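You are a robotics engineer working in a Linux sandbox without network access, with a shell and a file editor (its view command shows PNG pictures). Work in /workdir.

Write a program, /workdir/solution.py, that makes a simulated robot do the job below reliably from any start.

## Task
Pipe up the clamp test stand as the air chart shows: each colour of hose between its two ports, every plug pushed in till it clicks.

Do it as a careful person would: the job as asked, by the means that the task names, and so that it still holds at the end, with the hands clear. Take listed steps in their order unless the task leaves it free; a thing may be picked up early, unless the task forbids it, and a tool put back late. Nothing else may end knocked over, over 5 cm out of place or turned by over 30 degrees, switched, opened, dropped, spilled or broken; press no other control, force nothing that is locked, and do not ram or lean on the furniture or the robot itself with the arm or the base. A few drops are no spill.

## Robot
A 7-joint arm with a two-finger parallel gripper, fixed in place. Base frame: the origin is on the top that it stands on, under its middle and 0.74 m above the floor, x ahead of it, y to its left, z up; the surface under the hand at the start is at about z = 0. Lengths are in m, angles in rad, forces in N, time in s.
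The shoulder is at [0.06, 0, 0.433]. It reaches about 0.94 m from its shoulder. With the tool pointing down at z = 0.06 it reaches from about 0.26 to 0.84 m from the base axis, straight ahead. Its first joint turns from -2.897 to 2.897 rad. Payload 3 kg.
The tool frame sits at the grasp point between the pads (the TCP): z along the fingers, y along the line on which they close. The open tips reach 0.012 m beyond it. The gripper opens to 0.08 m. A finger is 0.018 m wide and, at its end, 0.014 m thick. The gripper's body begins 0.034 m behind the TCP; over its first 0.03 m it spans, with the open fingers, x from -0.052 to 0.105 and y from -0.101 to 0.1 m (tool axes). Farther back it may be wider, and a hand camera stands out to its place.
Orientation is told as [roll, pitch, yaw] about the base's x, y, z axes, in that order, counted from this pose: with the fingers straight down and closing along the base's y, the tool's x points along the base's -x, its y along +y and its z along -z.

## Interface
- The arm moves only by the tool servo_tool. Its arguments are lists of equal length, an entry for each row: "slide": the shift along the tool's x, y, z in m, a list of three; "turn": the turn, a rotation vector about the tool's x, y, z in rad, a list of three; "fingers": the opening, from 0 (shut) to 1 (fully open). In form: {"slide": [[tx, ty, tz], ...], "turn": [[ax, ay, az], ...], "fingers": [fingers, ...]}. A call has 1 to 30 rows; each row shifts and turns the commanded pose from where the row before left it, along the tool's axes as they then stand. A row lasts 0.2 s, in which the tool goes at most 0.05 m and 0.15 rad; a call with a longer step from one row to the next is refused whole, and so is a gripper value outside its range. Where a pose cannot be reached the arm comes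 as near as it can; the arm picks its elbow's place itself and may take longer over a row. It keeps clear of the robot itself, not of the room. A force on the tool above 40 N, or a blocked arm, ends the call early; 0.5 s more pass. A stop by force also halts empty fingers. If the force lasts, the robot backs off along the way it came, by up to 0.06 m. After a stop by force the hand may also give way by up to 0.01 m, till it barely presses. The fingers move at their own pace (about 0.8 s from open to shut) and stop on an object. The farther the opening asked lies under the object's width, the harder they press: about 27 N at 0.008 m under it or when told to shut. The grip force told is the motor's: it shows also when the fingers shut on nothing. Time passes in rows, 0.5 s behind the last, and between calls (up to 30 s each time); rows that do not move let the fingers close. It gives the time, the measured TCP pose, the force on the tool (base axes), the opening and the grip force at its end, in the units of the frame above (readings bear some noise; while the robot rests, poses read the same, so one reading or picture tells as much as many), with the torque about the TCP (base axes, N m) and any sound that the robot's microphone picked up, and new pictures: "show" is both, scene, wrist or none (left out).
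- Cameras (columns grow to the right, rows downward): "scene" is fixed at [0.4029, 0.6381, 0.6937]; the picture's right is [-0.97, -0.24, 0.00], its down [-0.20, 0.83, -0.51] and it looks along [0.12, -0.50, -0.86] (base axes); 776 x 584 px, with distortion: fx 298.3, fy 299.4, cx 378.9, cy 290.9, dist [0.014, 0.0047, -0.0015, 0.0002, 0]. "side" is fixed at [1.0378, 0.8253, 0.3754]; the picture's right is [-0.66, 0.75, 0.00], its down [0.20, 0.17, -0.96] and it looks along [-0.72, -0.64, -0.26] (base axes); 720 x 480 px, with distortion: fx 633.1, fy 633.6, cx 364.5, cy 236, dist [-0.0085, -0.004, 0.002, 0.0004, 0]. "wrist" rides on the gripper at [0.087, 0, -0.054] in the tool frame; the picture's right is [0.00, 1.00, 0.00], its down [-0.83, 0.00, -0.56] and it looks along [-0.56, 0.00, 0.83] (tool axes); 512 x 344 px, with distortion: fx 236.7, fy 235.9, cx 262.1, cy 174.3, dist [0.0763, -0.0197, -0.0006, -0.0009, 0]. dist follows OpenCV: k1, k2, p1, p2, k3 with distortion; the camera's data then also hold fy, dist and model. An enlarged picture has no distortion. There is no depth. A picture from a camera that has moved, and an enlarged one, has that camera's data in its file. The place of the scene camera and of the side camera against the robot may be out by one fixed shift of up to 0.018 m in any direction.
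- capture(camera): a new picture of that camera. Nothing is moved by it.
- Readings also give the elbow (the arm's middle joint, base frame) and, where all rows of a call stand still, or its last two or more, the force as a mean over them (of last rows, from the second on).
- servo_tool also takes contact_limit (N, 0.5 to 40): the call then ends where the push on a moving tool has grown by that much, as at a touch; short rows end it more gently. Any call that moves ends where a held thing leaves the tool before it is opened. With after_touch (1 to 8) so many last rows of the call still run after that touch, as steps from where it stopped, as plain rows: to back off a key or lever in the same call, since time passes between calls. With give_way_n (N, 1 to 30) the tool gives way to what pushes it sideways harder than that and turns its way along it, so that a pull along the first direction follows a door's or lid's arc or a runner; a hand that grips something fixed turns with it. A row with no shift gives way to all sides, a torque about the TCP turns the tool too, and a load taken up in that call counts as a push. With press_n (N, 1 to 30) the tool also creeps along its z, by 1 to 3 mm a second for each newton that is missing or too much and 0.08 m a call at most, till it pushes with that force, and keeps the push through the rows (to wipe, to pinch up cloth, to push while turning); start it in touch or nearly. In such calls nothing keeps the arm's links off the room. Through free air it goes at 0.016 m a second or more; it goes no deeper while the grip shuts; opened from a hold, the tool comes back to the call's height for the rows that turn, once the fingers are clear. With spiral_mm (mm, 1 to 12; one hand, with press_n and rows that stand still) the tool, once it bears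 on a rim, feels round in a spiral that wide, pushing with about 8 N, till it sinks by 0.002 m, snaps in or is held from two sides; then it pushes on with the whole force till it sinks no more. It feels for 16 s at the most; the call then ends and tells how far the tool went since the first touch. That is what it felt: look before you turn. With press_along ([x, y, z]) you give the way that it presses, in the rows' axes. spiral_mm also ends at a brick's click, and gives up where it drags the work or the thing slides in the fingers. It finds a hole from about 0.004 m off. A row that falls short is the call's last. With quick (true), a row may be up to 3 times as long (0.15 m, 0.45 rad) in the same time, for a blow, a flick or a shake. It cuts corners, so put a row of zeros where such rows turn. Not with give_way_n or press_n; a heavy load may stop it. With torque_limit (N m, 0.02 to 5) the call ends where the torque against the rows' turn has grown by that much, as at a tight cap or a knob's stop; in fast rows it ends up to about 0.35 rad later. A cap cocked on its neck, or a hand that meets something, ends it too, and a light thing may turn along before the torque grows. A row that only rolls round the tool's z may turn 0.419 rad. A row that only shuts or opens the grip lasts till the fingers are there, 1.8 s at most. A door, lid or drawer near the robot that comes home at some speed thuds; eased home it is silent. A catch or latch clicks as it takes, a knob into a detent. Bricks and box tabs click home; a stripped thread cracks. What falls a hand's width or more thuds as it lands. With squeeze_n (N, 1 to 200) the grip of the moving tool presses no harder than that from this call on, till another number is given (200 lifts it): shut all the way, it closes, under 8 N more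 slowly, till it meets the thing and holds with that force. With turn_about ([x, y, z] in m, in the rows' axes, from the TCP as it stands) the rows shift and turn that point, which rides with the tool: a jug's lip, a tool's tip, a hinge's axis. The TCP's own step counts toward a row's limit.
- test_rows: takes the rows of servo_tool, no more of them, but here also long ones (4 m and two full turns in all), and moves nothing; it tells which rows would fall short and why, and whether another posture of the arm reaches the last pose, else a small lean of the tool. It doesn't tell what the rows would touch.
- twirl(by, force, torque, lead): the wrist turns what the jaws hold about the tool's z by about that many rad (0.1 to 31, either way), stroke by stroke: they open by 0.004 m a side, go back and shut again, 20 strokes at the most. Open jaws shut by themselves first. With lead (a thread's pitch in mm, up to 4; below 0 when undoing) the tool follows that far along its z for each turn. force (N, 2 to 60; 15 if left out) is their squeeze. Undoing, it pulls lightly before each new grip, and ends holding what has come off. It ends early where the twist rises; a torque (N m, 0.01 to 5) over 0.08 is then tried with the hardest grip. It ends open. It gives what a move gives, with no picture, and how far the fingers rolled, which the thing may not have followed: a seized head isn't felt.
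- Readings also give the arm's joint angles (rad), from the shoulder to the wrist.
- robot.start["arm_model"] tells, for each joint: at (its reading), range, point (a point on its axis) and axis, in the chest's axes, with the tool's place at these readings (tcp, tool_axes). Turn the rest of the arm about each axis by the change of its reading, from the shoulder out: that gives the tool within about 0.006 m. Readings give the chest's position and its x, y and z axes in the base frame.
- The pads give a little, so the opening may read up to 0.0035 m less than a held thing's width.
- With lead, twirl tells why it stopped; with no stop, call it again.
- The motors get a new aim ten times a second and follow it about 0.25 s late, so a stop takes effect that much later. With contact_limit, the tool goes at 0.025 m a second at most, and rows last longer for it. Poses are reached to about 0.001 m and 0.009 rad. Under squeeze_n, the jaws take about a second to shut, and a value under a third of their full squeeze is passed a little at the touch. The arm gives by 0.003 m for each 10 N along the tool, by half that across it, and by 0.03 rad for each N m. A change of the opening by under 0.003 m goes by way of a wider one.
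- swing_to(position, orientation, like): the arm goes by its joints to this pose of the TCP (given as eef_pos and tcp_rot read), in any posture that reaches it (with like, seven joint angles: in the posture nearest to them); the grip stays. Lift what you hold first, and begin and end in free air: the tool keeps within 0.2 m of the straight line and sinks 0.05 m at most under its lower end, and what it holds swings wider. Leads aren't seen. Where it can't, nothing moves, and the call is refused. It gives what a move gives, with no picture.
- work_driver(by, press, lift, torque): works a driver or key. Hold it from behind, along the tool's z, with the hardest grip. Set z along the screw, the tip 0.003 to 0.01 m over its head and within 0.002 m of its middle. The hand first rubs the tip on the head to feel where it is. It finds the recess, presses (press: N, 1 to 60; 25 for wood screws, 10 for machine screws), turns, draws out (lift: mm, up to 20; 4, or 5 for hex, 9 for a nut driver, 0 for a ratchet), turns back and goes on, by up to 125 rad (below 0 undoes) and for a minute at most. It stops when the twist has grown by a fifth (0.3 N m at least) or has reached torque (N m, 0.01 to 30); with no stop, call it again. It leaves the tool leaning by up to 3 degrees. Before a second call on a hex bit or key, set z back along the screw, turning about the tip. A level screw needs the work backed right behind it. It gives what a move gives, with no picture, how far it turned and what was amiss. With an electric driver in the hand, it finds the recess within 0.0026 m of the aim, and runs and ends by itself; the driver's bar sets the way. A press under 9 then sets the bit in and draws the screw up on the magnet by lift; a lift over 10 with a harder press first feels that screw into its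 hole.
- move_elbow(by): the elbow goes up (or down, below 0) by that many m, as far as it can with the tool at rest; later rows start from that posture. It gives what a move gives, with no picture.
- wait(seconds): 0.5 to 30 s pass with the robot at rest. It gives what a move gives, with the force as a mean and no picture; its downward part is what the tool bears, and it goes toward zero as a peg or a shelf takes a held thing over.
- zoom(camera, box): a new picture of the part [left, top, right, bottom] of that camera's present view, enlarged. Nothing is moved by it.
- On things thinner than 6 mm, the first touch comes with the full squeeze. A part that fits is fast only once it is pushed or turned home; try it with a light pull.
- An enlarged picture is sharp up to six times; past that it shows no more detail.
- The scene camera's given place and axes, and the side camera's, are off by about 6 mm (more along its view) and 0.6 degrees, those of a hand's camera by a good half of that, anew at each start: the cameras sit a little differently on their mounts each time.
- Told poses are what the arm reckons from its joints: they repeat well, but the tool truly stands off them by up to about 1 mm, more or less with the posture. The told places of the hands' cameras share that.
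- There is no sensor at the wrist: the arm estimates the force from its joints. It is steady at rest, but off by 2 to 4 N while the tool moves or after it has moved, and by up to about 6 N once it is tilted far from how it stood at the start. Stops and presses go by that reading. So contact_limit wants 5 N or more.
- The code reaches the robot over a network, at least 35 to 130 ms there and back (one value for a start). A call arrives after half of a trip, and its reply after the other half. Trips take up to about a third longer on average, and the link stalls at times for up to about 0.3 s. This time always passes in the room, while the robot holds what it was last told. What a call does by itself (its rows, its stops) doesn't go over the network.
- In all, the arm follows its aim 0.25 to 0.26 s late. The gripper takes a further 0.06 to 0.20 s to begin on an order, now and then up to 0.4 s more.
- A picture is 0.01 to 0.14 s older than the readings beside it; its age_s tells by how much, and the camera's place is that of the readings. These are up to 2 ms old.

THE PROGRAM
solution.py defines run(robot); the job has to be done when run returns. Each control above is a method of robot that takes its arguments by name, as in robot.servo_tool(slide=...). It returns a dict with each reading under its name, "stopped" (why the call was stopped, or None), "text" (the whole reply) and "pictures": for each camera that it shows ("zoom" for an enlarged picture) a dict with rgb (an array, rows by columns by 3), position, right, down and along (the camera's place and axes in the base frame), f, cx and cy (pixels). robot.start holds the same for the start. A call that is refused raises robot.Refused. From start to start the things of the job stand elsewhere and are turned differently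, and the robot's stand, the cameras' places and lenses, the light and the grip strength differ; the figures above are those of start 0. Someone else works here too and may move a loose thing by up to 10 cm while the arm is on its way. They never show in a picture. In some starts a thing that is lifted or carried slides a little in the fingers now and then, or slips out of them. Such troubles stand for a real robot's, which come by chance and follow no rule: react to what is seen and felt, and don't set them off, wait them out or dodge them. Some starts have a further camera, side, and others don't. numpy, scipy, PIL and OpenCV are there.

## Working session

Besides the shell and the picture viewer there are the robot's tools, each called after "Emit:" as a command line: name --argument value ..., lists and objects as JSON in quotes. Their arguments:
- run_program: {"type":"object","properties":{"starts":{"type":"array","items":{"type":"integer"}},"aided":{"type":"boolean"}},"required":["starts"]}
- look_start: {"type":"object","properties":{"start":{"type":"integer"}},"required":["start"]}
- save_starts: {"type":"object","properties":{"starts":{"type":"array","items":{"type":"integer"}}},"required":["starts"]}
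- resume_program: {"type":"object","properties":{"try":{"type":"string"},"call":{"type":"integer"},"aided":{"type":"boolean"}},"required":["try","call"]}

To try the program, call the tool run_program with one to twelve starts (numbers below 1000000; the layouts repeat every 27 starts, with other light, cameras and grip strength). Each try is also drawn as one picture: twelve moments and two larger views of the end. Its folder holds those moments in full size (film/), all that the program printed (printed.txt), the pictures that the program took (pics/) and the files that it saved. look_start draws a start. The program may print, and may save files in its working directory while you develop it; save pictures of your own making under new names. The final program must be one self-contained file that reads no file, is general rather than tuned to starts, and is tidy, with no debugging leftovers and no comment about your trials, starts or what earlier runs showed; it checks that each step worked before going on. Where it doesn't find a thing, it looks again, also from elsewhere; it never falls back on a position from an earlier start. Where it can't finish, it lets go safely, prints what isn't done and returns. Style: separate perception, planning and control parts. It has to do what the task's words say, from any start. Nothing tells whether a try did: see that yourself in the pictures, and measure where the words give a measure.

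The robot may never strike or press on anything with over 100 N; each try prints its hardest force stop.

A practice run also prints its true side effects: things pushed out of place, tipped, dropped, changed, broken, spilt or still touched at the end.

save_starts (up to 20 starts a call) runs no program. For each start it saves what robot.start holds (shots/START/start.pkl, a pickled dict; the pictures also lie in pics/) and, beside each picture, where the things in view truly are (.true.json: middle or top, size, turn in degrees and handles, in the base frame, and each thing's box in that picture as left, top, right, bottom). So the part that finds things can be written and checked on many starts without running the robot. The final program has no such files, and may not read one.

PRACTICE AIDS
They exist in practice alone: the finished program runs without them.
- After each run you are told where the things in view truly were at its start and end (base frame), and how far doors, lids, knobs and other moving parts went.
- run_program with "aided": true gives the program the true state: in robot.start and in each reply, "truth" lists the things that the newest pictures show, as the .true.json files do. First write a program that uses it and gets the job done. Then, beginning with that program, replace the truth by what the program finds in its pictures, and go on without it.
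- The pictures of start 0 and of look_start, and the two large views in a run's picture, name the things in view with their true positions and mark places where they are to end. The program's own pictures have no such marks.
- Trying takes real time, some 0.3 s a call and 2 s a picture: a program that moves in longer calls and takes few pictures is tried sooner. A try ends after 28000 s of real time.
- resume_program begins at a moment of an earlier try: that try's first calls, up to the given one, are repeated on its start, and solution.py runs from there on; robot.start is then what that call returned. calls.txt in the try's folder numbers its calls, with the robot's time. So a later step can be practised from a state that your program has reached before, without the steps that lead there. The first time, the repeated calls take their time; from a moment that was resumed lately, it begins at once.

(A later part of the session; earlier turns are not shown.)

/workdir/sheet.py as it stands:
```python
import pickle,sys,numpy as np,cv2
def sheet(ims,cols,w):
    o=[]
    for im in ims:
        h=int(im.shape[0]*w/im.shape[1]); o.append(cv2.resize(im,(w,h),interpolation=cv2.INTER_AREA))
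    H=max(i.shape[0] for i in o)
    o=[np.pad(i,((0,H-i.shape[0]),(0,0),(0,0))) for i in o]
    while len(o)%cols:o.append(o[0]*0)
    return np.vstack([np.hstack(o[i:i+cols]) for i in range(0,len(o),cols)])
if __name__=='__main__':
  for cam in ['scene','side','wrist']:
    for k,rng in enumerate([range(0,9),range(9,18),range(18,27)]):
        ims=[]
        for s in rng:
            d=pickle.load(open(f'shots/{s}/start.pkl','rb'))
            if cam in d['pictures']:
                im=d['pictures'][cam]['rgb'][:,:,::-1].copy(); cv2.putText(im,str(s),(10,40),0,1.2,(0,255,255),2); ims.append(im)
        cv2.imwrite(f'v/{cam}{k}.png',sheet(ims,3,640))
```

```bash
cd /workdir; cat > sh.py <<'E'
import sys,glob,cv2
from sheet import sheet
# usage: sh.py cols w pattern...
ims=[cv2.imread(f) for p in sys.argv[3:] for f in sorted(glob.glob('runs/'+p))]
cv2.imwrite('v/a.png',sheet(ims,int(sys.argv[1]),int(sys.argv[2])))
E
grep -v survey runs/008_start0/log.txt | cut -c1-190 | grep -v "swing.*w 0.08" | awk 'NR>12' | head -150; python sh.py 3 640 '008_start26/s??.jpg'
```

```text
  43.0 c64     servo [0.6221, 0.3183, 0.0158] h11 l42 F [1.3, 1.3, -0.7] w 0.026 0.0 
  44.3 c65     servo [0.622, 0.3184, 0.016] h10 l42 F [-1.3, 1.5, 0.2] w 0.0147 27.3 
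  46.3 c66     servo [0.6215, 0.3183, 0.0862] h10 l42 F [-0.1, 1.6, 0.8] w 0.0147 27.2 
  46.3 c67 fit 2 plug_edges q0.76 Part([0.6294 0.3201 0.0768] [0.984 0.177 0.033]) moved [-0.489   0.7479  0.746 ] tool [-0.3 -0.8 12. ] ang 49.9 0.2
  46.3 c67 > plug_in Grasp(0.8 black Pose([0.6234 0.3185 0.016 ] h372 l41.0) plug tail 0.03)
  46.3 c67 < insertion black Part([-0.0003 -0.0008  0.012 ] [0.765 0.003 0.644]) clamp OPEN 370.405 -> Pose([0.6548 0.0463 0.0875] h152 l-49.9)
  46.3 c67 > lay_out Grasp(0.8 black Pose([0.6234 0.3185 0.016 ] h372 l41.0) plug tail 0.03) clamp OPEN 152.000
  46.3 c67 < landing black [0.6627 0.0412 0.0705] -> Grasp(0.0 black Pose([0.7772 0.28   0.016 ] h64 l45.0) plug tail 0.03)
  49.3 c68     swing [0.5438, 0.3031, 0.1887] h11 l32 F [1.0, 0.4, -0.6] w 0.0147 26.6 
  51.8 c69     swing [0.4656, 0.2882, 0.2908] h10 l21 F [1.5, -0.2, 0.3] w 0.0147 27.3 
  53.3 c70     swing [0.3869, 0.2732, 0.3931] h10 l10 F [1.0, 1.1, 0.2] w 0.0147 27.3 
  54.8 c71     swing [0.3096, 0.2581, 0.4947] h10 l0 F [1.2, -0.2, -0.2] w 0.0147 27.0 
  58.0 c72     swing [0.4767, 0.2889, 0.4949] h261 l0 F [-0.4, -0.8, -0.1] w 0.0147 27.2 
  61.2 c73     swing [0.6445, 0.3197, 0.4955] h152 l-0 F [1.0, -1.8, 0.6] w 0.0147 26.9 
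  62.8 c74     servo [0.6445, 0.3195, 0.4955] h152 l-0 F [0.1, -1.7, 1.3] w 0.0147 26.7 
  64.4 c75     servo [0.6445, 0.3191, 0.4567] h152 l-0 F [0.8, -1.1, -1.9] w 0.0147 27.5 
  67.4 c76     servo [0.5875, 0.2026, 0.3299] h152 l-0 F [0.1, 1.8, 1.2] w 0.0147 26.5 
  67.4 c76 > carry_to Pose([0.6548 0.0463 0.0875] h152 l-49.9)
  68.4 c77     swing [0.6218, 0.1971, 0.2797] h152 l-0 F [0.5, 0.4, -0.6] w 0.0147 27.3 
  69.8 c78     swing [0.63, 0.159, 0.2599] h152 l-12 F [0.2, 0.8, -0.8] w 0.0147 26.7 
  71.2 c79     swing [0.6386, 0.1215, 0.2403] h152 l-25 F [-0.7, 0.0, 0.1] w 0.0147 27.1 
  72.9 c80     swing [0.6545, 0.0469, 0.1999] h152 l-50 F [0.1, 1.3, -1.1] w 0.0145 27.0 
  73.8 c81     swing [0.6548, 0.0461, 0.1552] h152 l-50 F [-1.1, 1.3, 0.0] w 0.0145 26.9 
  74.8 c82     swing [0.6551, 0.0464, 0.1113] h152 l-50 F [0.8, 1.5, 0.6] w 0.0145 26.9 
  75.6 c83     servo [0.655, 0.0463, 0.1115] h152 l-50 F [-0.2, 1.5, -0.3] w 0.0145 26.6 
  75.6 c84 fit 3 plug_edges q0.75 Part([0.6636 0.0421 0.1032] [-0.035  0.01  -0.999]) moved [ 0.8468  0.894  -0.8187] tool [ 0.1  0.4 12.8] ang 52.0 -0.4
  75.6 c84 fit 4 port_edges q0.76 Part([0.6624 0.0413 0.0701] [ 0. -0.  1.]) moved [-0.2752  0.1124 -0.3916] tool [25.8 -0.9 33.6] ang -130.1 0.0
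  75.6 c84 < sight clamp OPEN 152.000 -> Pose([0.6535 0.0457 0.0876] h152 l-52.0)
  77.4 c85     servo [0.6537, 0.046, 0.1033] h152 l-52 F [-0.1, 1.4, -0.9] w 0.0145 26.7 
  79.2 c86     servo [0.6535, 0.0462, 0.0963] h152 l-52 F [-1.1, 2.0, 4.1] w 0.0145 27.6 
  79.2 c86 < enter Pose([0.6535 0.0457 0.0876] h152 l-52.0) -> True
  81.0 c87     servo [0.6539, 0.0457, 0.09] h152 l-52 F [0.4, 2.3, 9.1] w 0.0145 27.0 
  82.0 c88     servo [0.654, 0.0457, 0.0876] h152 l-52 F [0.1, 1.2, 9.9] w 0.0145 27.1  heard: snap
  83.2 c89     servo [0.654, 0.0457, 0.0876] h152 l-52 F [3.3, 1.9, -0.8] w 0.0145 27.4 
  83.2 c89 < push_home Pose([0.6535 0.0457 0.0876] h152 l-52.0) -> True
  83.2 c89 > let_go 
  84.4 c90     servo [0.653, 0.0454, 0.0877] h152 l-52 F [0.4, 1.6, -0.3] w 0.0215 0.1 
  85.8 c91     servo [0.6323, 0.0573, 0.1059] h152 l-52 F [0.8, 0.3, 0.5] w 0.0215 0.0 
  87.2 c92     servo [0.611, 0.068, 0.1739] h152 l-52 F [-0.5, 2.3, -0.9] w 0.0215 0.0 
  88.5 c93     servo [0.6109, 0.0675, 0.2799] h152 l-52 F [-0.1, 0.2, -0.4] w 0.0798 0.0 
  90.0 c94     swing [0.5774, 0.0865, 0.2992] h167 l-43 F [-0.5, 0.6, -0.4] w 0.0798 0.0 
  92.0 c95     swing [0.5442, 0.1053, 0.3189] h181 l-34 F [0.8, 0.3, -0.1] w 0.0798 0.0 
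  94.7 c96     swing [0.51, 0.124, 0.3389] h196 l-24 F [-0.3, 0.8, -2.2] w 0.0798 0.1 
  96.2 c97     swing [0.4759, 0.143, 0.3585] h211 l-15 F [0.5, -0.8, -0.7] w 0.0798 0.0 
  98.1 c98     swing [0.3402, 0.2172, 0.4374] h-90 l22 F [0.8, 0.4, 0.3] w 0.0798 0.0 
  98.9 c99     servo [0.3405, 0.2172, 0.4373] h270 l22 F [0.9, -0.4, 0.8] w 0.0798 0.0 
 101.5 c106     swing [0.5208, 0.2171, 0.4372] h270 l22 F [2.1, -1.0, -0.6] w 0.0798 0.0 
 102.4 c107     servo [0.5204, 0.2174, 0.4373] h270 l22 F [1.1, -1.5, -0.9] w 0.0798 0.1 
 105.6 c114     swing [0.4311, 0.3683, 0.423] h270 l40 F [2.2, -0.5, -0.2] w 0.0798 0.0 
 107.1 c115     servo [0.4308, 0.3691, 0.4228] h270 l40 F [0.9, -0.8, -0.9] w 0.0798 0.0 
 107.1 c121 < next_grasp . . -> Grasp(3.4 black Pose([0.6989 0.221  0.0318] h270 l0.0) PINCH tail 0.05)
 107.1 c121 > take_hose Grasp(3.4 black Pose([0.6989 0.221  0.0318] h270 l0.0) PINCH tail 0.05)
 112.3 c122     swing [0.5651, 0.2953, 0.312] h-90 l20 F [-0.6, -0.1, -0.8] w 0.0798 0.0 
 113.7 c123     swing [0.6988, 0.221, 0.2] h-90 l-0 F [0.4, -0.4, 1.0] w 0.0798 0.1 
 114.9 c124     swing [0.6988, 0.221, 0.0721] h-90 l0 F [-1.1, -0.2, 0.9] w 0.0798 0.1 
 116.3 c125     servo [0.6992, 0.2206, 0.0473] h-90 l0 F [-0.2, -0.3, 0.0] w 0.026 0.0 
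 118.7 c126     servo [0.699, 0.2211, 0.0273] h-90 l0 F [1.6, -0.3, 0.3] w 0.026 0.1 
 120.1 c127     servo [0.699, 0.221, 0.0272] h-90 l0 F [0.5, -1.0, 0.9] w 0.0123 26.9 
 121.7 c128     servo [0.6992, 0.2209, 0.0673] h-90 l0 F [0.8, -1.4, -0.6] w 0.0123 27.1 
 121.7 c128 > put_down Grasp(3.4 black Pose([0.6989 0.221  0.0318] h270 l0.0) PINCH tail 0.05)
 121.7 c128 < landing black [0.6627 0.0412 0.1025] -> Grasp(0.0 black Pose([0.7772 0.28   0.016 ] h64 l45.0) plug tail 0.03)
 123.8 c129     swing [0.6985, 0.221, 0.159] h-90 l0 F [1.3, -1.0, -2.7] w 0.0123 26.3 
 125.4 c130     swing [0.6667, 0.3068, 0.1596] h244 l0 F [3.2, -4.7, -1.8] w 0.0123 26.9 
 127.1 c131     swing [0.7695, 0.2642, 0.1201] h245 l0 F [0.8, -0.6, -0.8] w 0.0123 26.6 
 129.5 c132     servo [0.7695, 0.2641, 0.0224] h245 l0 F [2.4, -1.9, 0.6] w 0.0123 27.2 
 129.5 c132 > let_go 
 130.9 c133     servo [0.7693, 0.2642, 0.022] h245 l-0 F [1.2, -1.2, -0.3] w 0.0222 0.0 
 132.2 c134     servo [0.7696, 0.2643, 0.052] h245 l-0 F [0.3, 0.4, 0.1] w 0.0222 0.0 
 133.8 c135     servo [0.7694, 0.2638, 0.1311] h245 l-0 F [0.7, 0.5, -0.8] w 0.0222 0.1 
 135.4 c136     servo [0.7692, 0.2637, 0.2797] h245 l0 F [-0.5, -0.5, -1.4] w 0.0798 0.0 
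 137.6 c137     swing [0.5553, 0.2405, 0.3587] h257 l11 F [2.0, -0.9, -0.5] w 0.0798 0.1 
 139.3 c138     swing [0.3399, 0.218, 0.4372] h-90 l22 F [0.6, -1.4, -0.6] w 0.0798 0.1 
 140.1 c139     servo [0.3404, 0.2181, 0.4371] h-90 l22 F [2.2, -0.2, -0.1] w 0.0798 0.0 
 143.3 c146     swing [0.5206, 0.2182, 0.4375] h-90 l22 F [0.1, -1.1, 1.4] w 0.0798 0.1 
 144.8 c147     servo [0.5206, 0.2182, 0.4375] h-90 l22 F [0.3, -0.6, 1.2] w 0.0798 0.1 
 147.2 c154     swing [0.4305, 0.3692, 0.423] h-90 l40 F [1.6, 0.1, -1.1] w 0.0798 0.0 
 148.0 c155     servo [0.4306, 0.369, 0.4229] h-90 l40 F [0.6, 0.0, -0.1] w 0.0798 0.0 
 148.0 c161 < next_grasp . . -> Grasp(0.0 black Pose([0.772  0.2775 0.018 ] h75 l45.0) plug tail 0.03)
 148.0 c161 > take_plug Grasp(0.0 black Pose([0.772  0.2775 0.018 ] h75 l45.0) plug tail 0.03)
 153.4 c162     swing [0.6017, 0.3236, 0.311] h172 l43 F [1.9, -2.7, -0.3] w 0.0798 0.0 
 154.8 c163     swing [0.6868, 0.3004, 0.2558] h124 l44 F [0.5, -1.2, 1.0] w 0.0798 0.0 
 156.4 c164     swing [0.7721, 0.278, 0.1997] h75 l45 F [1.6, 0.6, -0.1] w 0.0798 0.1 
 157.5 c165     swing [0.7725, 0.2779, 0.1295] h75 l45 F [-0.7, 1.2, 1.3] w 0.0798 0.0 
 158.6 c166     swing [0.7718, 0.2777, 0.0575] h75 l45 F [2.3, 0.1, 0.7] w 0.0798 0.1 
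 160.0 c167     servo [0.7718, 0.2777, 0.0581] h75 l45 F [0.9, -0.8, -0.2] w 0.0498 0.1 
 160.0 c168 fit 5 plug_edges q0.69 Part([0.7732 0.2831 0.0077] [ 0.341  0.931 -0.133]) moved [-0.8021 -2.1516 -1.2765] tool [-31.5  -0.2  39.6] ang 37.3 5.1
 161.6 c169     servo [0.7714, 0.2765, 0.0372] h70 l37 F [0.3, 0.5, 0.0] w 0.0257 0.1 
 163.2 c170     servo [0.7712, 0.2765, 0.0173] h70 l37 F [0.5, 1.0, -0.1] w 0.0257 0.1 
 164.4 c171     servo [0.7713, 0.2769, 0.0176] h70 l37 F [0.0, 0.4, -0.3] w 0.015 26.5 
 166.4 c172     servo [0.7705, 0.2768, 0.088] h70 l37 F [1.3, 0.3, 1.2] w 0.015 26.9 
 166.4 c173 fit 6 plug_edges q0.75 Part([0.7726 0.2824 0.0786] [ 0.339  0.928 -0.152]) moved [-0.6278 -0.6933  0.8807] tool [-0.9 -0.4 10.8] ang 43.9 -0.1
 166.4 c173 > plug_in Grasp(0.0 black Pose([0.772  0.2775 0.018 ] h75 l45.0) plug tail 0.03)
 166.4 c173 < insertion black Part([-0.0009 -0.0004  0.0108] [ 0.693 -0.001  0.721]) valve FREE 69.864 -> Pose([0.4308 0.1353 0.0752] h92 l-43.9)
 166.4 c173 > carry_to Pose([0.4308 0.1353 0.0752] h92 l-43.9)
 168.7 c174     swing [0.6863, 0.241, 0.1636] h88 l19 F [0.4, -0.2, -1.2] w 0.015 27.6 
 170.1 c175     swing [0.6008, 0.2062, 0.2401] h106 l-0 F [1.3, -0.5, -0.7] w 0.015 26.9 
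 171.9 c176     swing [0.5578, 0.1884, 0.2303] h103 l-11 F [1.2, -1.5, -1.6] w 0.014 24.1 
 173.3 c177     swing [0.5159, 0.171, 0.2196] h99 l-22 F [2.0, -2.1, -1.5] w 0.0127 27.0 
 174.7 c178     swing [0.464, 0.1535, 0.1959] h95 l-33 F [1.6, -0.7, 0.0] w 0.0 21.3 STOP the held thing left the tool; the commanded pose is now the measured one heard: thud
 174.7 c178 !! carry_to the hose slipped out of the fingers
 174.7 c178 !! plug_in the hose slipped out of the fingers
 174.7 c178 > recover Grasp(0.0 black Pose([0.772  0.2775 0.018 ] h75 l45.0) plug tail 0.03)
 174.7 c178 > let_go 
 175.8 c179     servo [0.4639, 0.1535, 0.1964] h95 l-33 F [0.7, 0.0, 0.3] w 0.022 0.0 
 177.2 c180     servo [0.4626, 0.1689, 0.2212] h95 l-33 F [1.6, 0.1, -1.0] w 0.022 0.0 
 178.6 c181     servo [0.4618, 0.176, 0.2963] h95 l-33 F [0.4, 0.6, -0.9] w 0.022 0.1 
 180.0 c182     servo [0.4618, 0.176, 0.2959] h95 l-33 F [-0.7, -0.3, -0.4] w 0.08 0.0 
 188.8 c186     servo [0.3406, 0.2177, 0.4373] h-90 l22 F [0.7, 0.0, 0.6] w 0.08 0.1 
 192.8 c194     servo [0.5201, 0.2175, 0.4373] h-90 l22 F [0.9, -0.7, 1.8] w 0.08 0.1 
 195.9 c202     servo [0.4297, 0.3698, 0.4228] h270 l40 F [-0.9, -1.4, -0.8] w 0.08 0.0 
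 195.9 c208 < next_grasp . . -> Grasp(3.3 black Pose([0.5555 0.2178 0.0227] h186 l41.0) plug tail 0.03)
 195.9 c208 > take_plug Grasp(3.3 black Pose([0.5555 0.2178 0.0227] h186 l41.0) plug tail 0.03)
 204.2 c211     servo [0.5551, 0.2186, 0.0627] h186 l41 F [1.2, -2.4, -1.7] w 0.05 0.1 
 204.2 c212 fit 7 plug_edges q0.63 Part([0.5489 0.2147 0.0103] [-0.93  -0.334 -0.153]) moved [ 1.0017 -0.6209 -0.6708] tool [-29.2  -2.4  44.1] ang 40.0 -13.5
 206.3 c213     servo [0.5541, 0.217, 0.0426] h188 l36 F [1.3, -2.6, -0.4] w 0.026 0.0 
 208.1 c214     servo [0.5549, 0.217, 0.0229] h188 l36 F [0.0, -1.7, 0.0] w 0.026 0.0 
 209.3 c215     servo [0.555, 0.217, 0.0229] h188 l36 F [0.4, -1.0, 0.7] w 0.0145 27.0 
 211.3 c216     servo [0.5549, 0.217, 0.0932] h188 l36 F [2.3, -1.9, -0.6] w 0.0145 26.8 
 211.3 c217 fit 8 plug_edges q0.76 Part([0.5482 0.216  0.0785] [-0.953 -0.195 -0.233]) moved [-0.4372 -0.3037 -1.7946] tool [-3.5 -0.2 15.6] ang 40.3 -3.7
 211.3 c217 > plug_in Grasp(3.3 black Pose([0.5555 0.2178 0.0227] h186 l41.0) plug tail 0.03)
 211.3 c217 < insertion black Part([-0.0035 -0.0002  0.0156] [ 0.645 -0.064  0.762]) valve FREE 187.764 -> Pose([0.4305 0.1399 0.0776] h92 l-40.3)
 211.3 c217 > carry_to Pose([0.4305 0.1399 0.0776] h92 l-40.3)
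 214.5 c218     swing [0.5035, 0.2002, 0.2293] h144 l3 F [0.9, -0.7, 0.5] w 0.0 21.5 STOP the held thing left the tool; the commanded pose is now the measured one heard: thud
 214.5 c218 !! carry_to the hose slipped out of the fingers
 214.5 c218 !! plug_in the hose slipped out of the fingers
 214.5 c218 > recover Grasp(3.3 black Pose([0.5555 0.2178 0.0227] h186 l41.0) plug tail 0.03)
 214.5 c218 > let_go 
 215.9 c219     servo [0.5033, 0.2, 0.2291] h144 l3 F [1.1, -0.8, -0.6] w 0.022 0.1 
 217.3 c220     servo [0.5047, 0.1991, 0.2591] h144 l3 F [1.3, -1.4, -1.1] w 0.022 0.0 
 218.9 c221     servo [0.5082, 0.1962, 0.3389] h144 l3 F [0.4, 0.1, 0.4] w 0.022 0.0 
 220.1 c222     servo [0.5081, 0.1963, 0.3386] h144 l3 F [0.3, -0.2, 1.1] w 0.08 0.1 
 223.9 c224     servo [0.3407, 0.2178, 0.437] h-90 l22 F [-0.9, -0.5, 0.3] w 0.08 0.2 
 227.9 c232     servo [0.5203, 0.2178, 0.4372] h-90 l22 F [1.8, -1.2, -1.4] w 0.08 0.0 
 231.9 c240     servo [0.4306, 0.3686, 0.4231] h-90 l40 F [1.3, -1.7, -0.1] w 0.08 0.0 
 231.9 c246 < next_grasp . . -> Grasp(3.9 black Pose([0.5705 0.1626 0.0311] h158 l0.0) PINCH tail 0.12)
 231.9 c246 > take_hose Grasp(3.9 black Pose([0.5705 0.1626 0.0311] h158 l0.0) PINCH tail 0.12)
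 241.8 c250     servo [0.5705, 0.1616, 0.0465] h158 l0 F [0.0, -0.4, -0.4] w 0.0257 0.0 
 244.2 c251     servo [0.5708, 0.162, 0.0262] h158 l0 F [-0.2, -2.5, 1.2] w 0.0257 0.0 
 245.7 c252     servo [0.5708, 0.162, 0.0263] h158 l0 F [0.3, -1.4, 1.2] w 0.0027 27.2 
 247.1 c253     servo [0.5706, 0.1621, 0.066] h158 l0 F [1.8, -1.4, 0.5] w 0.0027 26.8 
 247.1 c253 > put_down Grasp(3.9 black Pose([0.5705 0.1626 0.0311] h158 l0.0) PINCH tail 0.12)
 247.1 c253 < landing black [0.6627 0.0412 0.1025] -> Grasp(0.0 black Pose([0.7772 0.28   0.016 ] h64 l45.0) plug tail 0.03)
 249.4 c254     swing [0.5726, 0.1934, 0.1596] h157 l0 F [9.0, -6.4, -3.5] w 0.0027 27.6 
 252.9 c255     swing [0.6228, 0.2343, 0.1449] h-84 l2 F [8.2, -9.2, -2.3] w 0.0025 26.8 STOP the force on the tool passed its limit at 44 N (the readings are from after the stop); the comma
 252.9 c255 !! put_down the arm was stopped on its way
 252.9 c255 > recover Grasp(3.9 black Pose([0.5705 0.1626 0.0311] h158 l0.0) PINCH tail 0.12)
 255.3 c256     servo [0.63, 0.2155, 0.1584] h-31 l1 F [4.9, -6.2, -2.0] w 0.0022 26.8 STOP stopped in row 10: the force on the tool passed its limit at 42 N (the readings are from after the
 255.3 c256 > put_down Grasp(3.9 black Pose([0.5705 0.1626 0.0311] h158 l0.0) PINCH tail 0.12)
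 255.3 c256 < landing black [0.6627 0.0412 0.1025] -> Grasp(0.0 black Pose([0.7772 0.28   0.016 ] h64 l45.0) plug tail 0.03)
 258.4 c257     swing [0.6359, 0.2025, 0.1578] h24 l-0 F [15.8, -21.2, -7.7] w 0.002 26.9 
```

View /workdir/v/a.png

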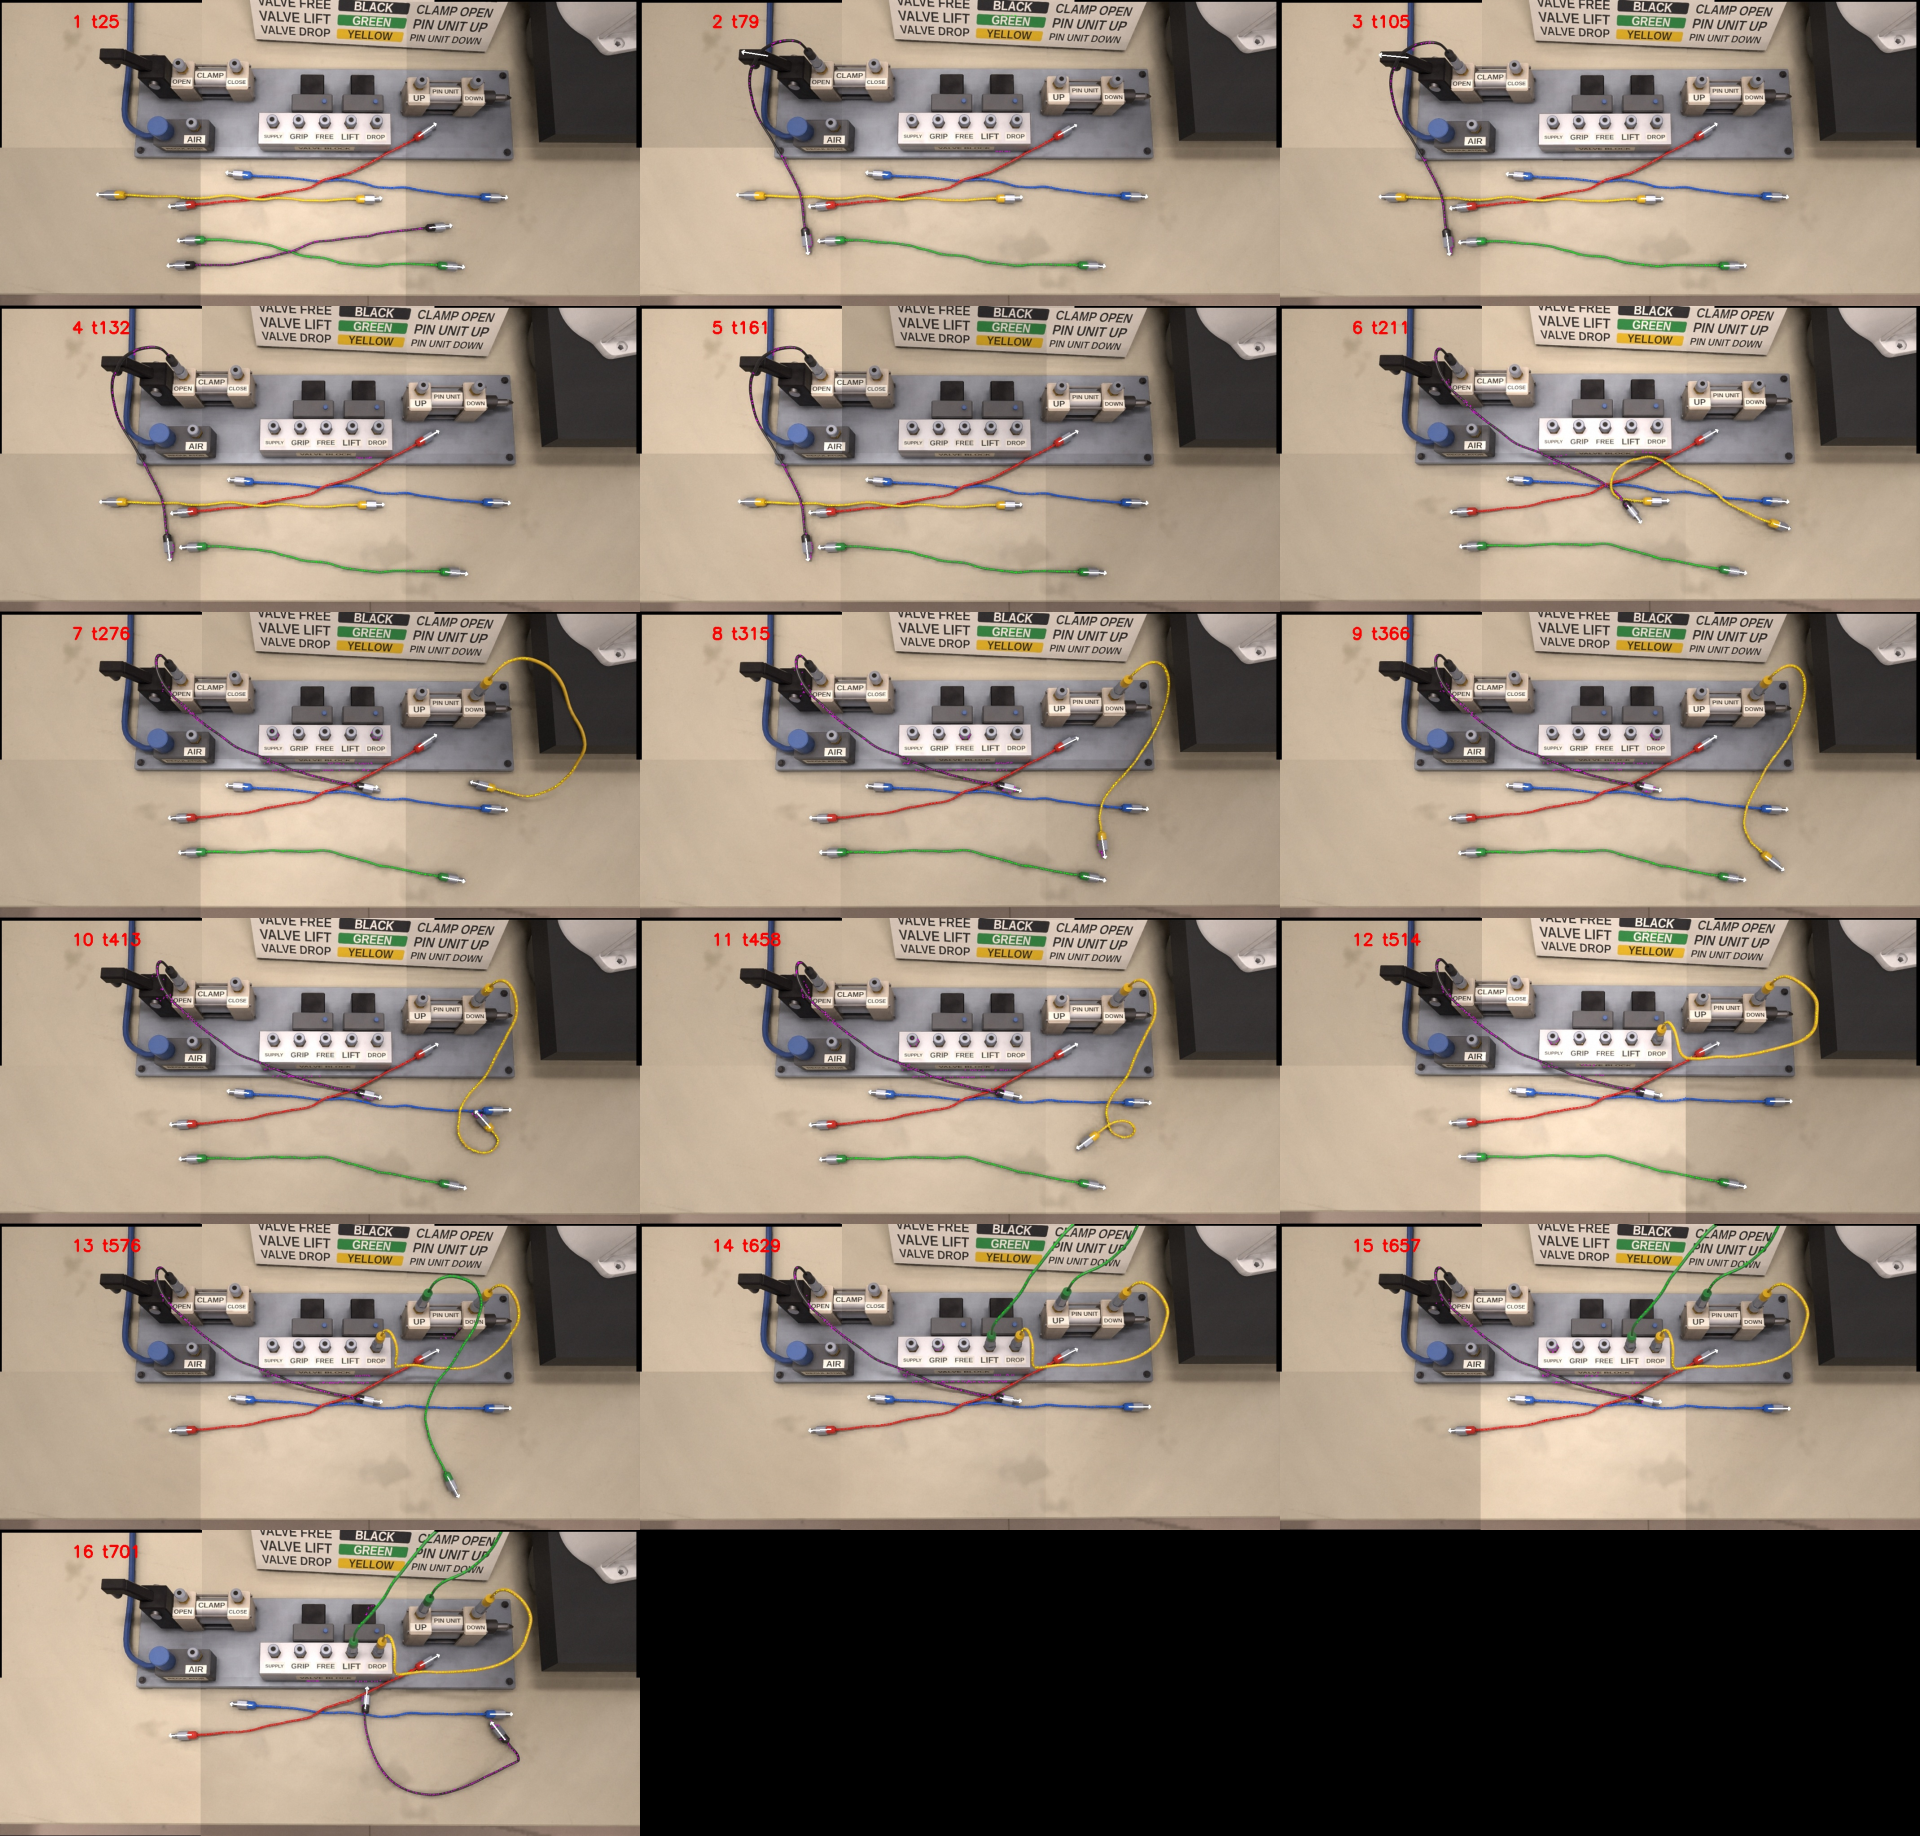

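```bash
cd /workdir && wc -l src/*.py && cat src/00_head.py src/10_pictures.py
```

```text
  161 src/00_head.py
  134 src/10_pictures.py
  169 src/12_fit.py
  253 src/14_scene.py
  131 src/20_reach.py
  260 src/22_plan.py
  109 src/30_arm.py
  271 src/32_job.py
 1488 total
"""Pipe up the clamp test stand as its air chart shows.

The plugs lie flat and the ports face up.  So a plug is taken with the hand
leaning 45 degrees over its hose and put in with the hand leaning 45 degrees
the other way; in both poses the hand camera sees the plug from the side.

Parts: known shapes, perception, planning, control.  Units are m, N and, for
the hand's heading and lean, degrees.
"""
import itertools
from dataclasses import dataclass, replace
from functools import lru_cache

import cv2
import numpy as np
from scipy import ndimage
from scipy.optimize import least_squares, linear_sum_assignment
from scipy.sparse.csgraph import connected_components, dijkstra, minimum_spanning_tree
from scipy.spatial import cKDTree
from scipy.spatial.transform import Rotation

# =============================================================================
# Known shapes.  The stand's frame lies on the bench under the middle valve
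# port, x along the row of valve ports and y toward the bench's front edge.
# =============================================================================

UP = np.array([0.0, 0.0, 1.0])
COLOURS = ("red", "blue", "black", "green", "yellow")

PORTS = {
    "valve SUPPLY": (0.084, 0.0, 0.0585),
    "valve GRIP": (0.042, 0.0, 0.0585),
    "valve FREE": (0.0, 0.0, 0.0585),
    "valve LIFT": (-0.042, 0.0, 0.0585),
    "valve DROP": (-0.084, 0.0, 0.0585),
    "regulator AIR": (0.212, 0.006, 0.0585),
    "clamp CLOSE": (0.143, -0.086, 0.0705),
    "clamp OPEN": (0.232, -0.086, 0.0705),
    "pin unit UP": (-0.153, -0.061, 0.0705),
    "pin unit DOWN": (-0.242, -0.061, 0.0705),
}
PORT_TOPS = np.array(list(PORTS.values()))
PORT_RADIUS = 0.009
# A plug in the first of these ports leaves the hand little room at the second.
CROWDS = {"clamp CLOSE": "clamp OPEN", "pin unit UP": "pin unit DOWN"}

# Boxes are (x from, x to, y from, y to, z from, z to).
PLATE = (-0.328, 0.328, -0.116, 0.047, 0.0, 0.010)
FITTINGS = (
    (-0.108, 0.108, -0.018, 0.034, 0.0, 0.042),     # valve block
    (-0.096, 0.054, -0.086, -0.018, 0.0, 0.050),    # solenoids
    (0.192, 0.276, -0.006, 0.038, 0.0, 0.042),      # regulator
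    (0.244, 0.276, 0.0, 0.032, 0.0, 0.066),         # its knob
    (0.126, 0.249, -0.099, -0.053, 0.0, 0.054),     # clamp cylinder
    (0.249, 0.290, -0.096, -0.056, 0.0, 0.078),     # clamp head
    (0.270, 0.330, -0.085, -0.067, 0.07, 0.110),    # clamp lever
    (-0.259, -0.136, -0.073, -0.029, 0.0, 0.054),   # pin unit
    (-0.320, -0.259, -0.063, -0.037, 0.0, 0.045),   # its pin
    (0.276, 0.345, -0.005, 0.024, 0.0, 0.032),      # supply line
    (0.328, 0.360, -0.400, 0.005, 0.0, 0.024),
)
BENCH_FRONT = 0.28                  # the bench's edge, in the stand's frame
CHART_FRONT = -0.12                 # the chart's foot stays behind the plate

# The robot's own mounting, in the base frame.
ROBOT_MOUNT = (
    (-0.24, 0.150, -0.18, 0.218, 0.072, 0.101),     # platform
    (-0.14, 0.135, -0.10, 0.150, 0.0, 0.30),        # foot
    (-0.23, -0.13, 0.09, 0.190, 0.1, 1.0),          # camera pole
)

# A plug, measured from its middle toward its nose.
PLUG_HALF = 0.0225
PLUG_REST = 0.007                   # height of its axis when it lies flat
SHOULDER = 0.0095                   # the face that seats on the port
COLLAR_AT = -0.015
HEX_RADIUS = 0.00808
HEX_SPAN = (-0.0077, 0.0087)
HOSE_LENGTH = 0.40
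HOSE_RADIUS = 0.002

# The hand, in the tool's frame.  Its blocks run between two rectangles (x from, to, y from, to, z).
HAND_CAMERA = np.array([0.087, 0.0, -0.054])
FULL_OPENING = 0.08
HAND_BLOCKS = (
    ((-0.018, 0.018, -0.101, 0.101, -0.034), (-0.028, 0.028, -0.101, 0.101, -0.107)),   # body
    ((-0.052, -0.030, -0.016, 0.016, -0.045), (-0.052, -0.030, -0.016, 0.016, -0.081)),  # cable box
    ((0.094, 0.096, -0.012, 0.012, -0.049), (0.074, 0.108, -0.012, 0.012, -0.066)),     # camera
    ((0.074, 0.108, -0.012, 0.012, -0.066), (0.020, 0.070, -0.012, 0.012, -0.100)),     # its stalk
    ((-0.044, 0.044, -0.044, 0.044, -0.107), (-0.044, 0.044, -0.044, 0.044, -0.160)),   # wrist
)


def unit(v):
    return v / np.linalg.norm(v, axis=-1, keepdims=True)


def rotation(vector):
    return Rotation.from_rotvec(vector).as_matrix()


def heading_vector(degrees):
    a = np.radians(degrees)
    return np.stack([np.cos(a), np.sin(a), np.zeros_like(a)], -1)


def heading_of(v):
    return np.degrees(np.arctan2(v[..., 1], v[..., 0]))


def box_distance(points, boxes):
    """Distance of points from the nearest of some boxes."""
    x, y, z = np.moveaxis(np.asarray(points), -1, 0).copy()
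    return np.sqrt(np.min([(x - x.clip(x0, x1)) ** 2 + (y - y.clip(y0, y1)) ** 2 + (z - z.clip(z0, z1)) ** 2
                           for x0, x1, y0, y1, z0, z1 in boxes], axis=0))


@dataclass
class Frame:
    """A place and three axes (the columns of `axes`)."""
    origin: np.ndarray
    axes: np.ndarray

    def to_base(self, points):
        return np.asarray(points) @ self.axes.T + self.origin

    def to_local(self, points):
        return (np.asarray(points) - self.origin) @ self.axes

    def shifted(self, by):
        return Frame(self.origin + by, self.axes)


@dataclass
class Part:
    """A plug or a port: its middle, its axis and a mark of its roll."""
    centre: np.ndarray
    axis: np.ndarray
    flat: np.ndarray

    def moved(self, step):
        turn = rotation(step[3:])
        return Part(self.centre + step[:3], turn @ self.axis, turn @ self.flat)

    def within(self, frame):
        return Part(frame.to_local(self.centre), self.axis @ frame.axes, self.flat @ frame.axes)

    def carried_by(self, frame):
        return Part(frame.to_base(self.centre), frame.axes @ self.axis, frame.axes @ self.flat)

    def point(self, along):
        return self.centre + np.multiply.outer(along, self.axis)


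def post_distance(points, tops):
    """Distance of points from the nearest of some posts as thick as a port."""
    offset = np.asarray(points)[..., None, :] - tops
    sideways = np.hypot(offset[..., 0], offset[..., 1]) - PORT_RADIUS
    return np.hypot(np.maximum(sideways, 0), np.maximum(offset[..., 2], 0)).min(-1)


# =============================================================================
# Perception
# =============================================================================

class Picture:
    """An enlarged, hence undistorted, picture with its camera."""

    def __init__(self, data, mount=np.zeros(6)):
        self.rgb = np.asarray(data["rgb"], np.float32)
        self.f = float(data["f"])
        self.middle = np.array([data["cx"], data["cy"]], float)
        axes = np.column_stack([data["right"], data["down"], data["along"]])
        self.told = Frame(np.array(data["position"], float), Rotation.from_matrix(axes).as_matrix())
        self.remount(mount)

    def remount(self, mount):
        """Correct the told camera pose by a shift and a turn in its own axes."""
        self.camera = Frame(self.told.to_base(mount[:3]), self.told.axes @ rotation(mount[3:]))
        self.eye = self.camera.origin

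    def project(self, points):
        local = self.camera.to_local(points)
        return self.middle + self.f * local[..., :2] / np.maximum(local[..., 2:], 1e-6)

    def rays(self, pixels):
        flat = (np.asarray(pixels) - self.middle) / self.f
        return flat @ self.camera.axes[:, :2].T + self.camera.axes[:, 2]

    def scale(self, point):
        """Pixels to the metre at a point."""
        return self.f / self.camera.to_local(point)[2]

    def shows(self, points):
        pixels = self.project(points)
        return np.all((pixels > 1) & (pixels < np.array(self.rgb.shape[1::-1]) - 2), -1)

    def colours_at(self, points):
        return lookup(self.rgb, self.project(points))


def lookup(image, pixels):
    """Bilinear samples of an image at a two-dimensional array of pixels."""
    return cv2.remap(image, np.asarray(pixels, np.float32), None, cv2.INTER_LINEAR,
                     borderMode=cv2.BORDER_REPLICATE)


def plane_grid(xs, ys, z):
    x, y = np.meshgrid(xs, ys)
    return np.stack([x, y, np.full_like(x, z)], -1)


def disc(radius):
    return cv2.getStructuringElement(cv2.MORPH_ELLIPSE, (2 * radius + 1, 2 * radius + 1))


# ---- the stand --------------------------------------------------------------

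def centre_of_hole(picture, guess):
    """Fit a circle to the rim of a dark hole; None if it is no port's hole."""
    spokes = heading_vector(np.arange(0.0, 360.0, 10.0))
    radii = np.arange(0.0015, 0.0058, 0.0001)
    design = np.column_stack([spokes[:, :2], np.ones(len(spokes))])
    centre = guess.copy()
    for _ in range(2):
        grey = picture.colours_at(centre + spokes[:, None] * radii[:, None]).mean(-1)
        rise = np.maximum(np.diff(grey, axis=1), 1e-3) ** 3
        rim = rise @ (radii[1:] - 0.00005) / rise.sum(1)
        circle = np.linalg.lstsq(design, rim, rcond=None)[0]
        centre[:2] += circle[:2]
    is_round = np.std(rim - design @ circle) < 0.00025
    return centre if is_round and 0.0033 < circle[2] < 0.0046 else None


def find_holes(picture):
    """Dark discs in bright rings, placed at the ports' mean height."""
    step, height = 0.0007, 0.064
    rows, columns = picture.rgb.shape[:2]
    rays = picture.rays([(0, 0), (columns, 0), (0, rows), (columns, rows)])
    corners = picture.eye + rays * (height - picture.eye[2]) / np.minimum(rays[:, 2:], -0.5)
    low, high = corners.min(0), corners.max(0)
    grid = plane_grid(np.arange(low[0], high[0], step), np.arange(low[1], high[1], step), height)
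    grey = cv2.GaussianBlur(np.log(picture.colours_at(grid).mean(-1) + 10), (0, 0), 0.8)

    def ring(radius, count):
        shifts = np.rint(heading_vector(np.arange(count) * 360.0 / count) * radius / step)
        return np.array([np.roll(grey, (int(dy), int(dx)), (0, 1)) for dx, dy, _ in shifts])

    contrast = ring(0.0055, 16).min(0) - np.maximum(grey, ring(0.0021, 8).max(0))
    contrast *= ndimage.binary_erosion(picture.shows(grid), iterations=10)
    peaks = (contrast == ndimage.maximum_filter(contrast, 11)) & (contrast > 0.15)
    centres = [centre_of_hole(picture, guess) for guess in grid[peaks]]
    return [centre for centre in centres if centre is not None]


def level_frame(x, y, yaw):
    return Frame(np.array([x, y, 0.0]), rotation(UP * yaw))


def locate_stand(pictures):
    """The stand's frame and the hand camera's mounting error, from the ports' holes.

    Returns None unless enough of the pattern of ports is seen.
    """
    seen = [(picture, hole) for picture in pictures for hole in find_holes(picture)]
    if len(seen) < 7:
        return None
    holes = np.array([hole for _, hole in seen])

    def gaps(place):
        return np.linalg.norm((holes[:, None] - level_frame(*place).to_base(PORT_TOPS))[..., :2], axis=2)

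    guesses = [(*(hole - rotation(UP * yaw) @ port)[:2], yaw)
               for hole in holes for port in PORT_TOPS[1:4] for yaw in np.linspace(-0.5, 0.5, 21)]
    place = min(guesses, key=lambda guess: np.minimum(gaps(guess).min(0), 0.02).sum())
    matches = [(picture, picture.project(hole), gap.argmin())
               for (picture, hole), gap in zip(seen, gaps(place)) if gap.min() < 0.02]
    if len({port for _, _, port in matches}) < 7:
        return None

    def misfit(x):
        for picture in pictures:
            picture.remount(x[3:])
        ports = level_frame(*x[:3]).to_base(PORT_TOPS)
        errors = [picture.project(ports[port]) - pixel for picture, pixel, port in matches]
        return np.concatenate(errors + [x[3:6] * 100, x[6:] * 50])

    start = np.concatenate([place, np.zeros(6)])
    rough = least_squares(misfit, start, loss="soft_l1", x_scale=0.01).x
    best = least_squares(misfit, rough, loss="cauchy", f_scale=0.7, x_scale=0.01).x
    if np.median(np.abs(misfit(best))) > 1.0:
        return None
    return level_frame(*best[:3]), best[3:]
```

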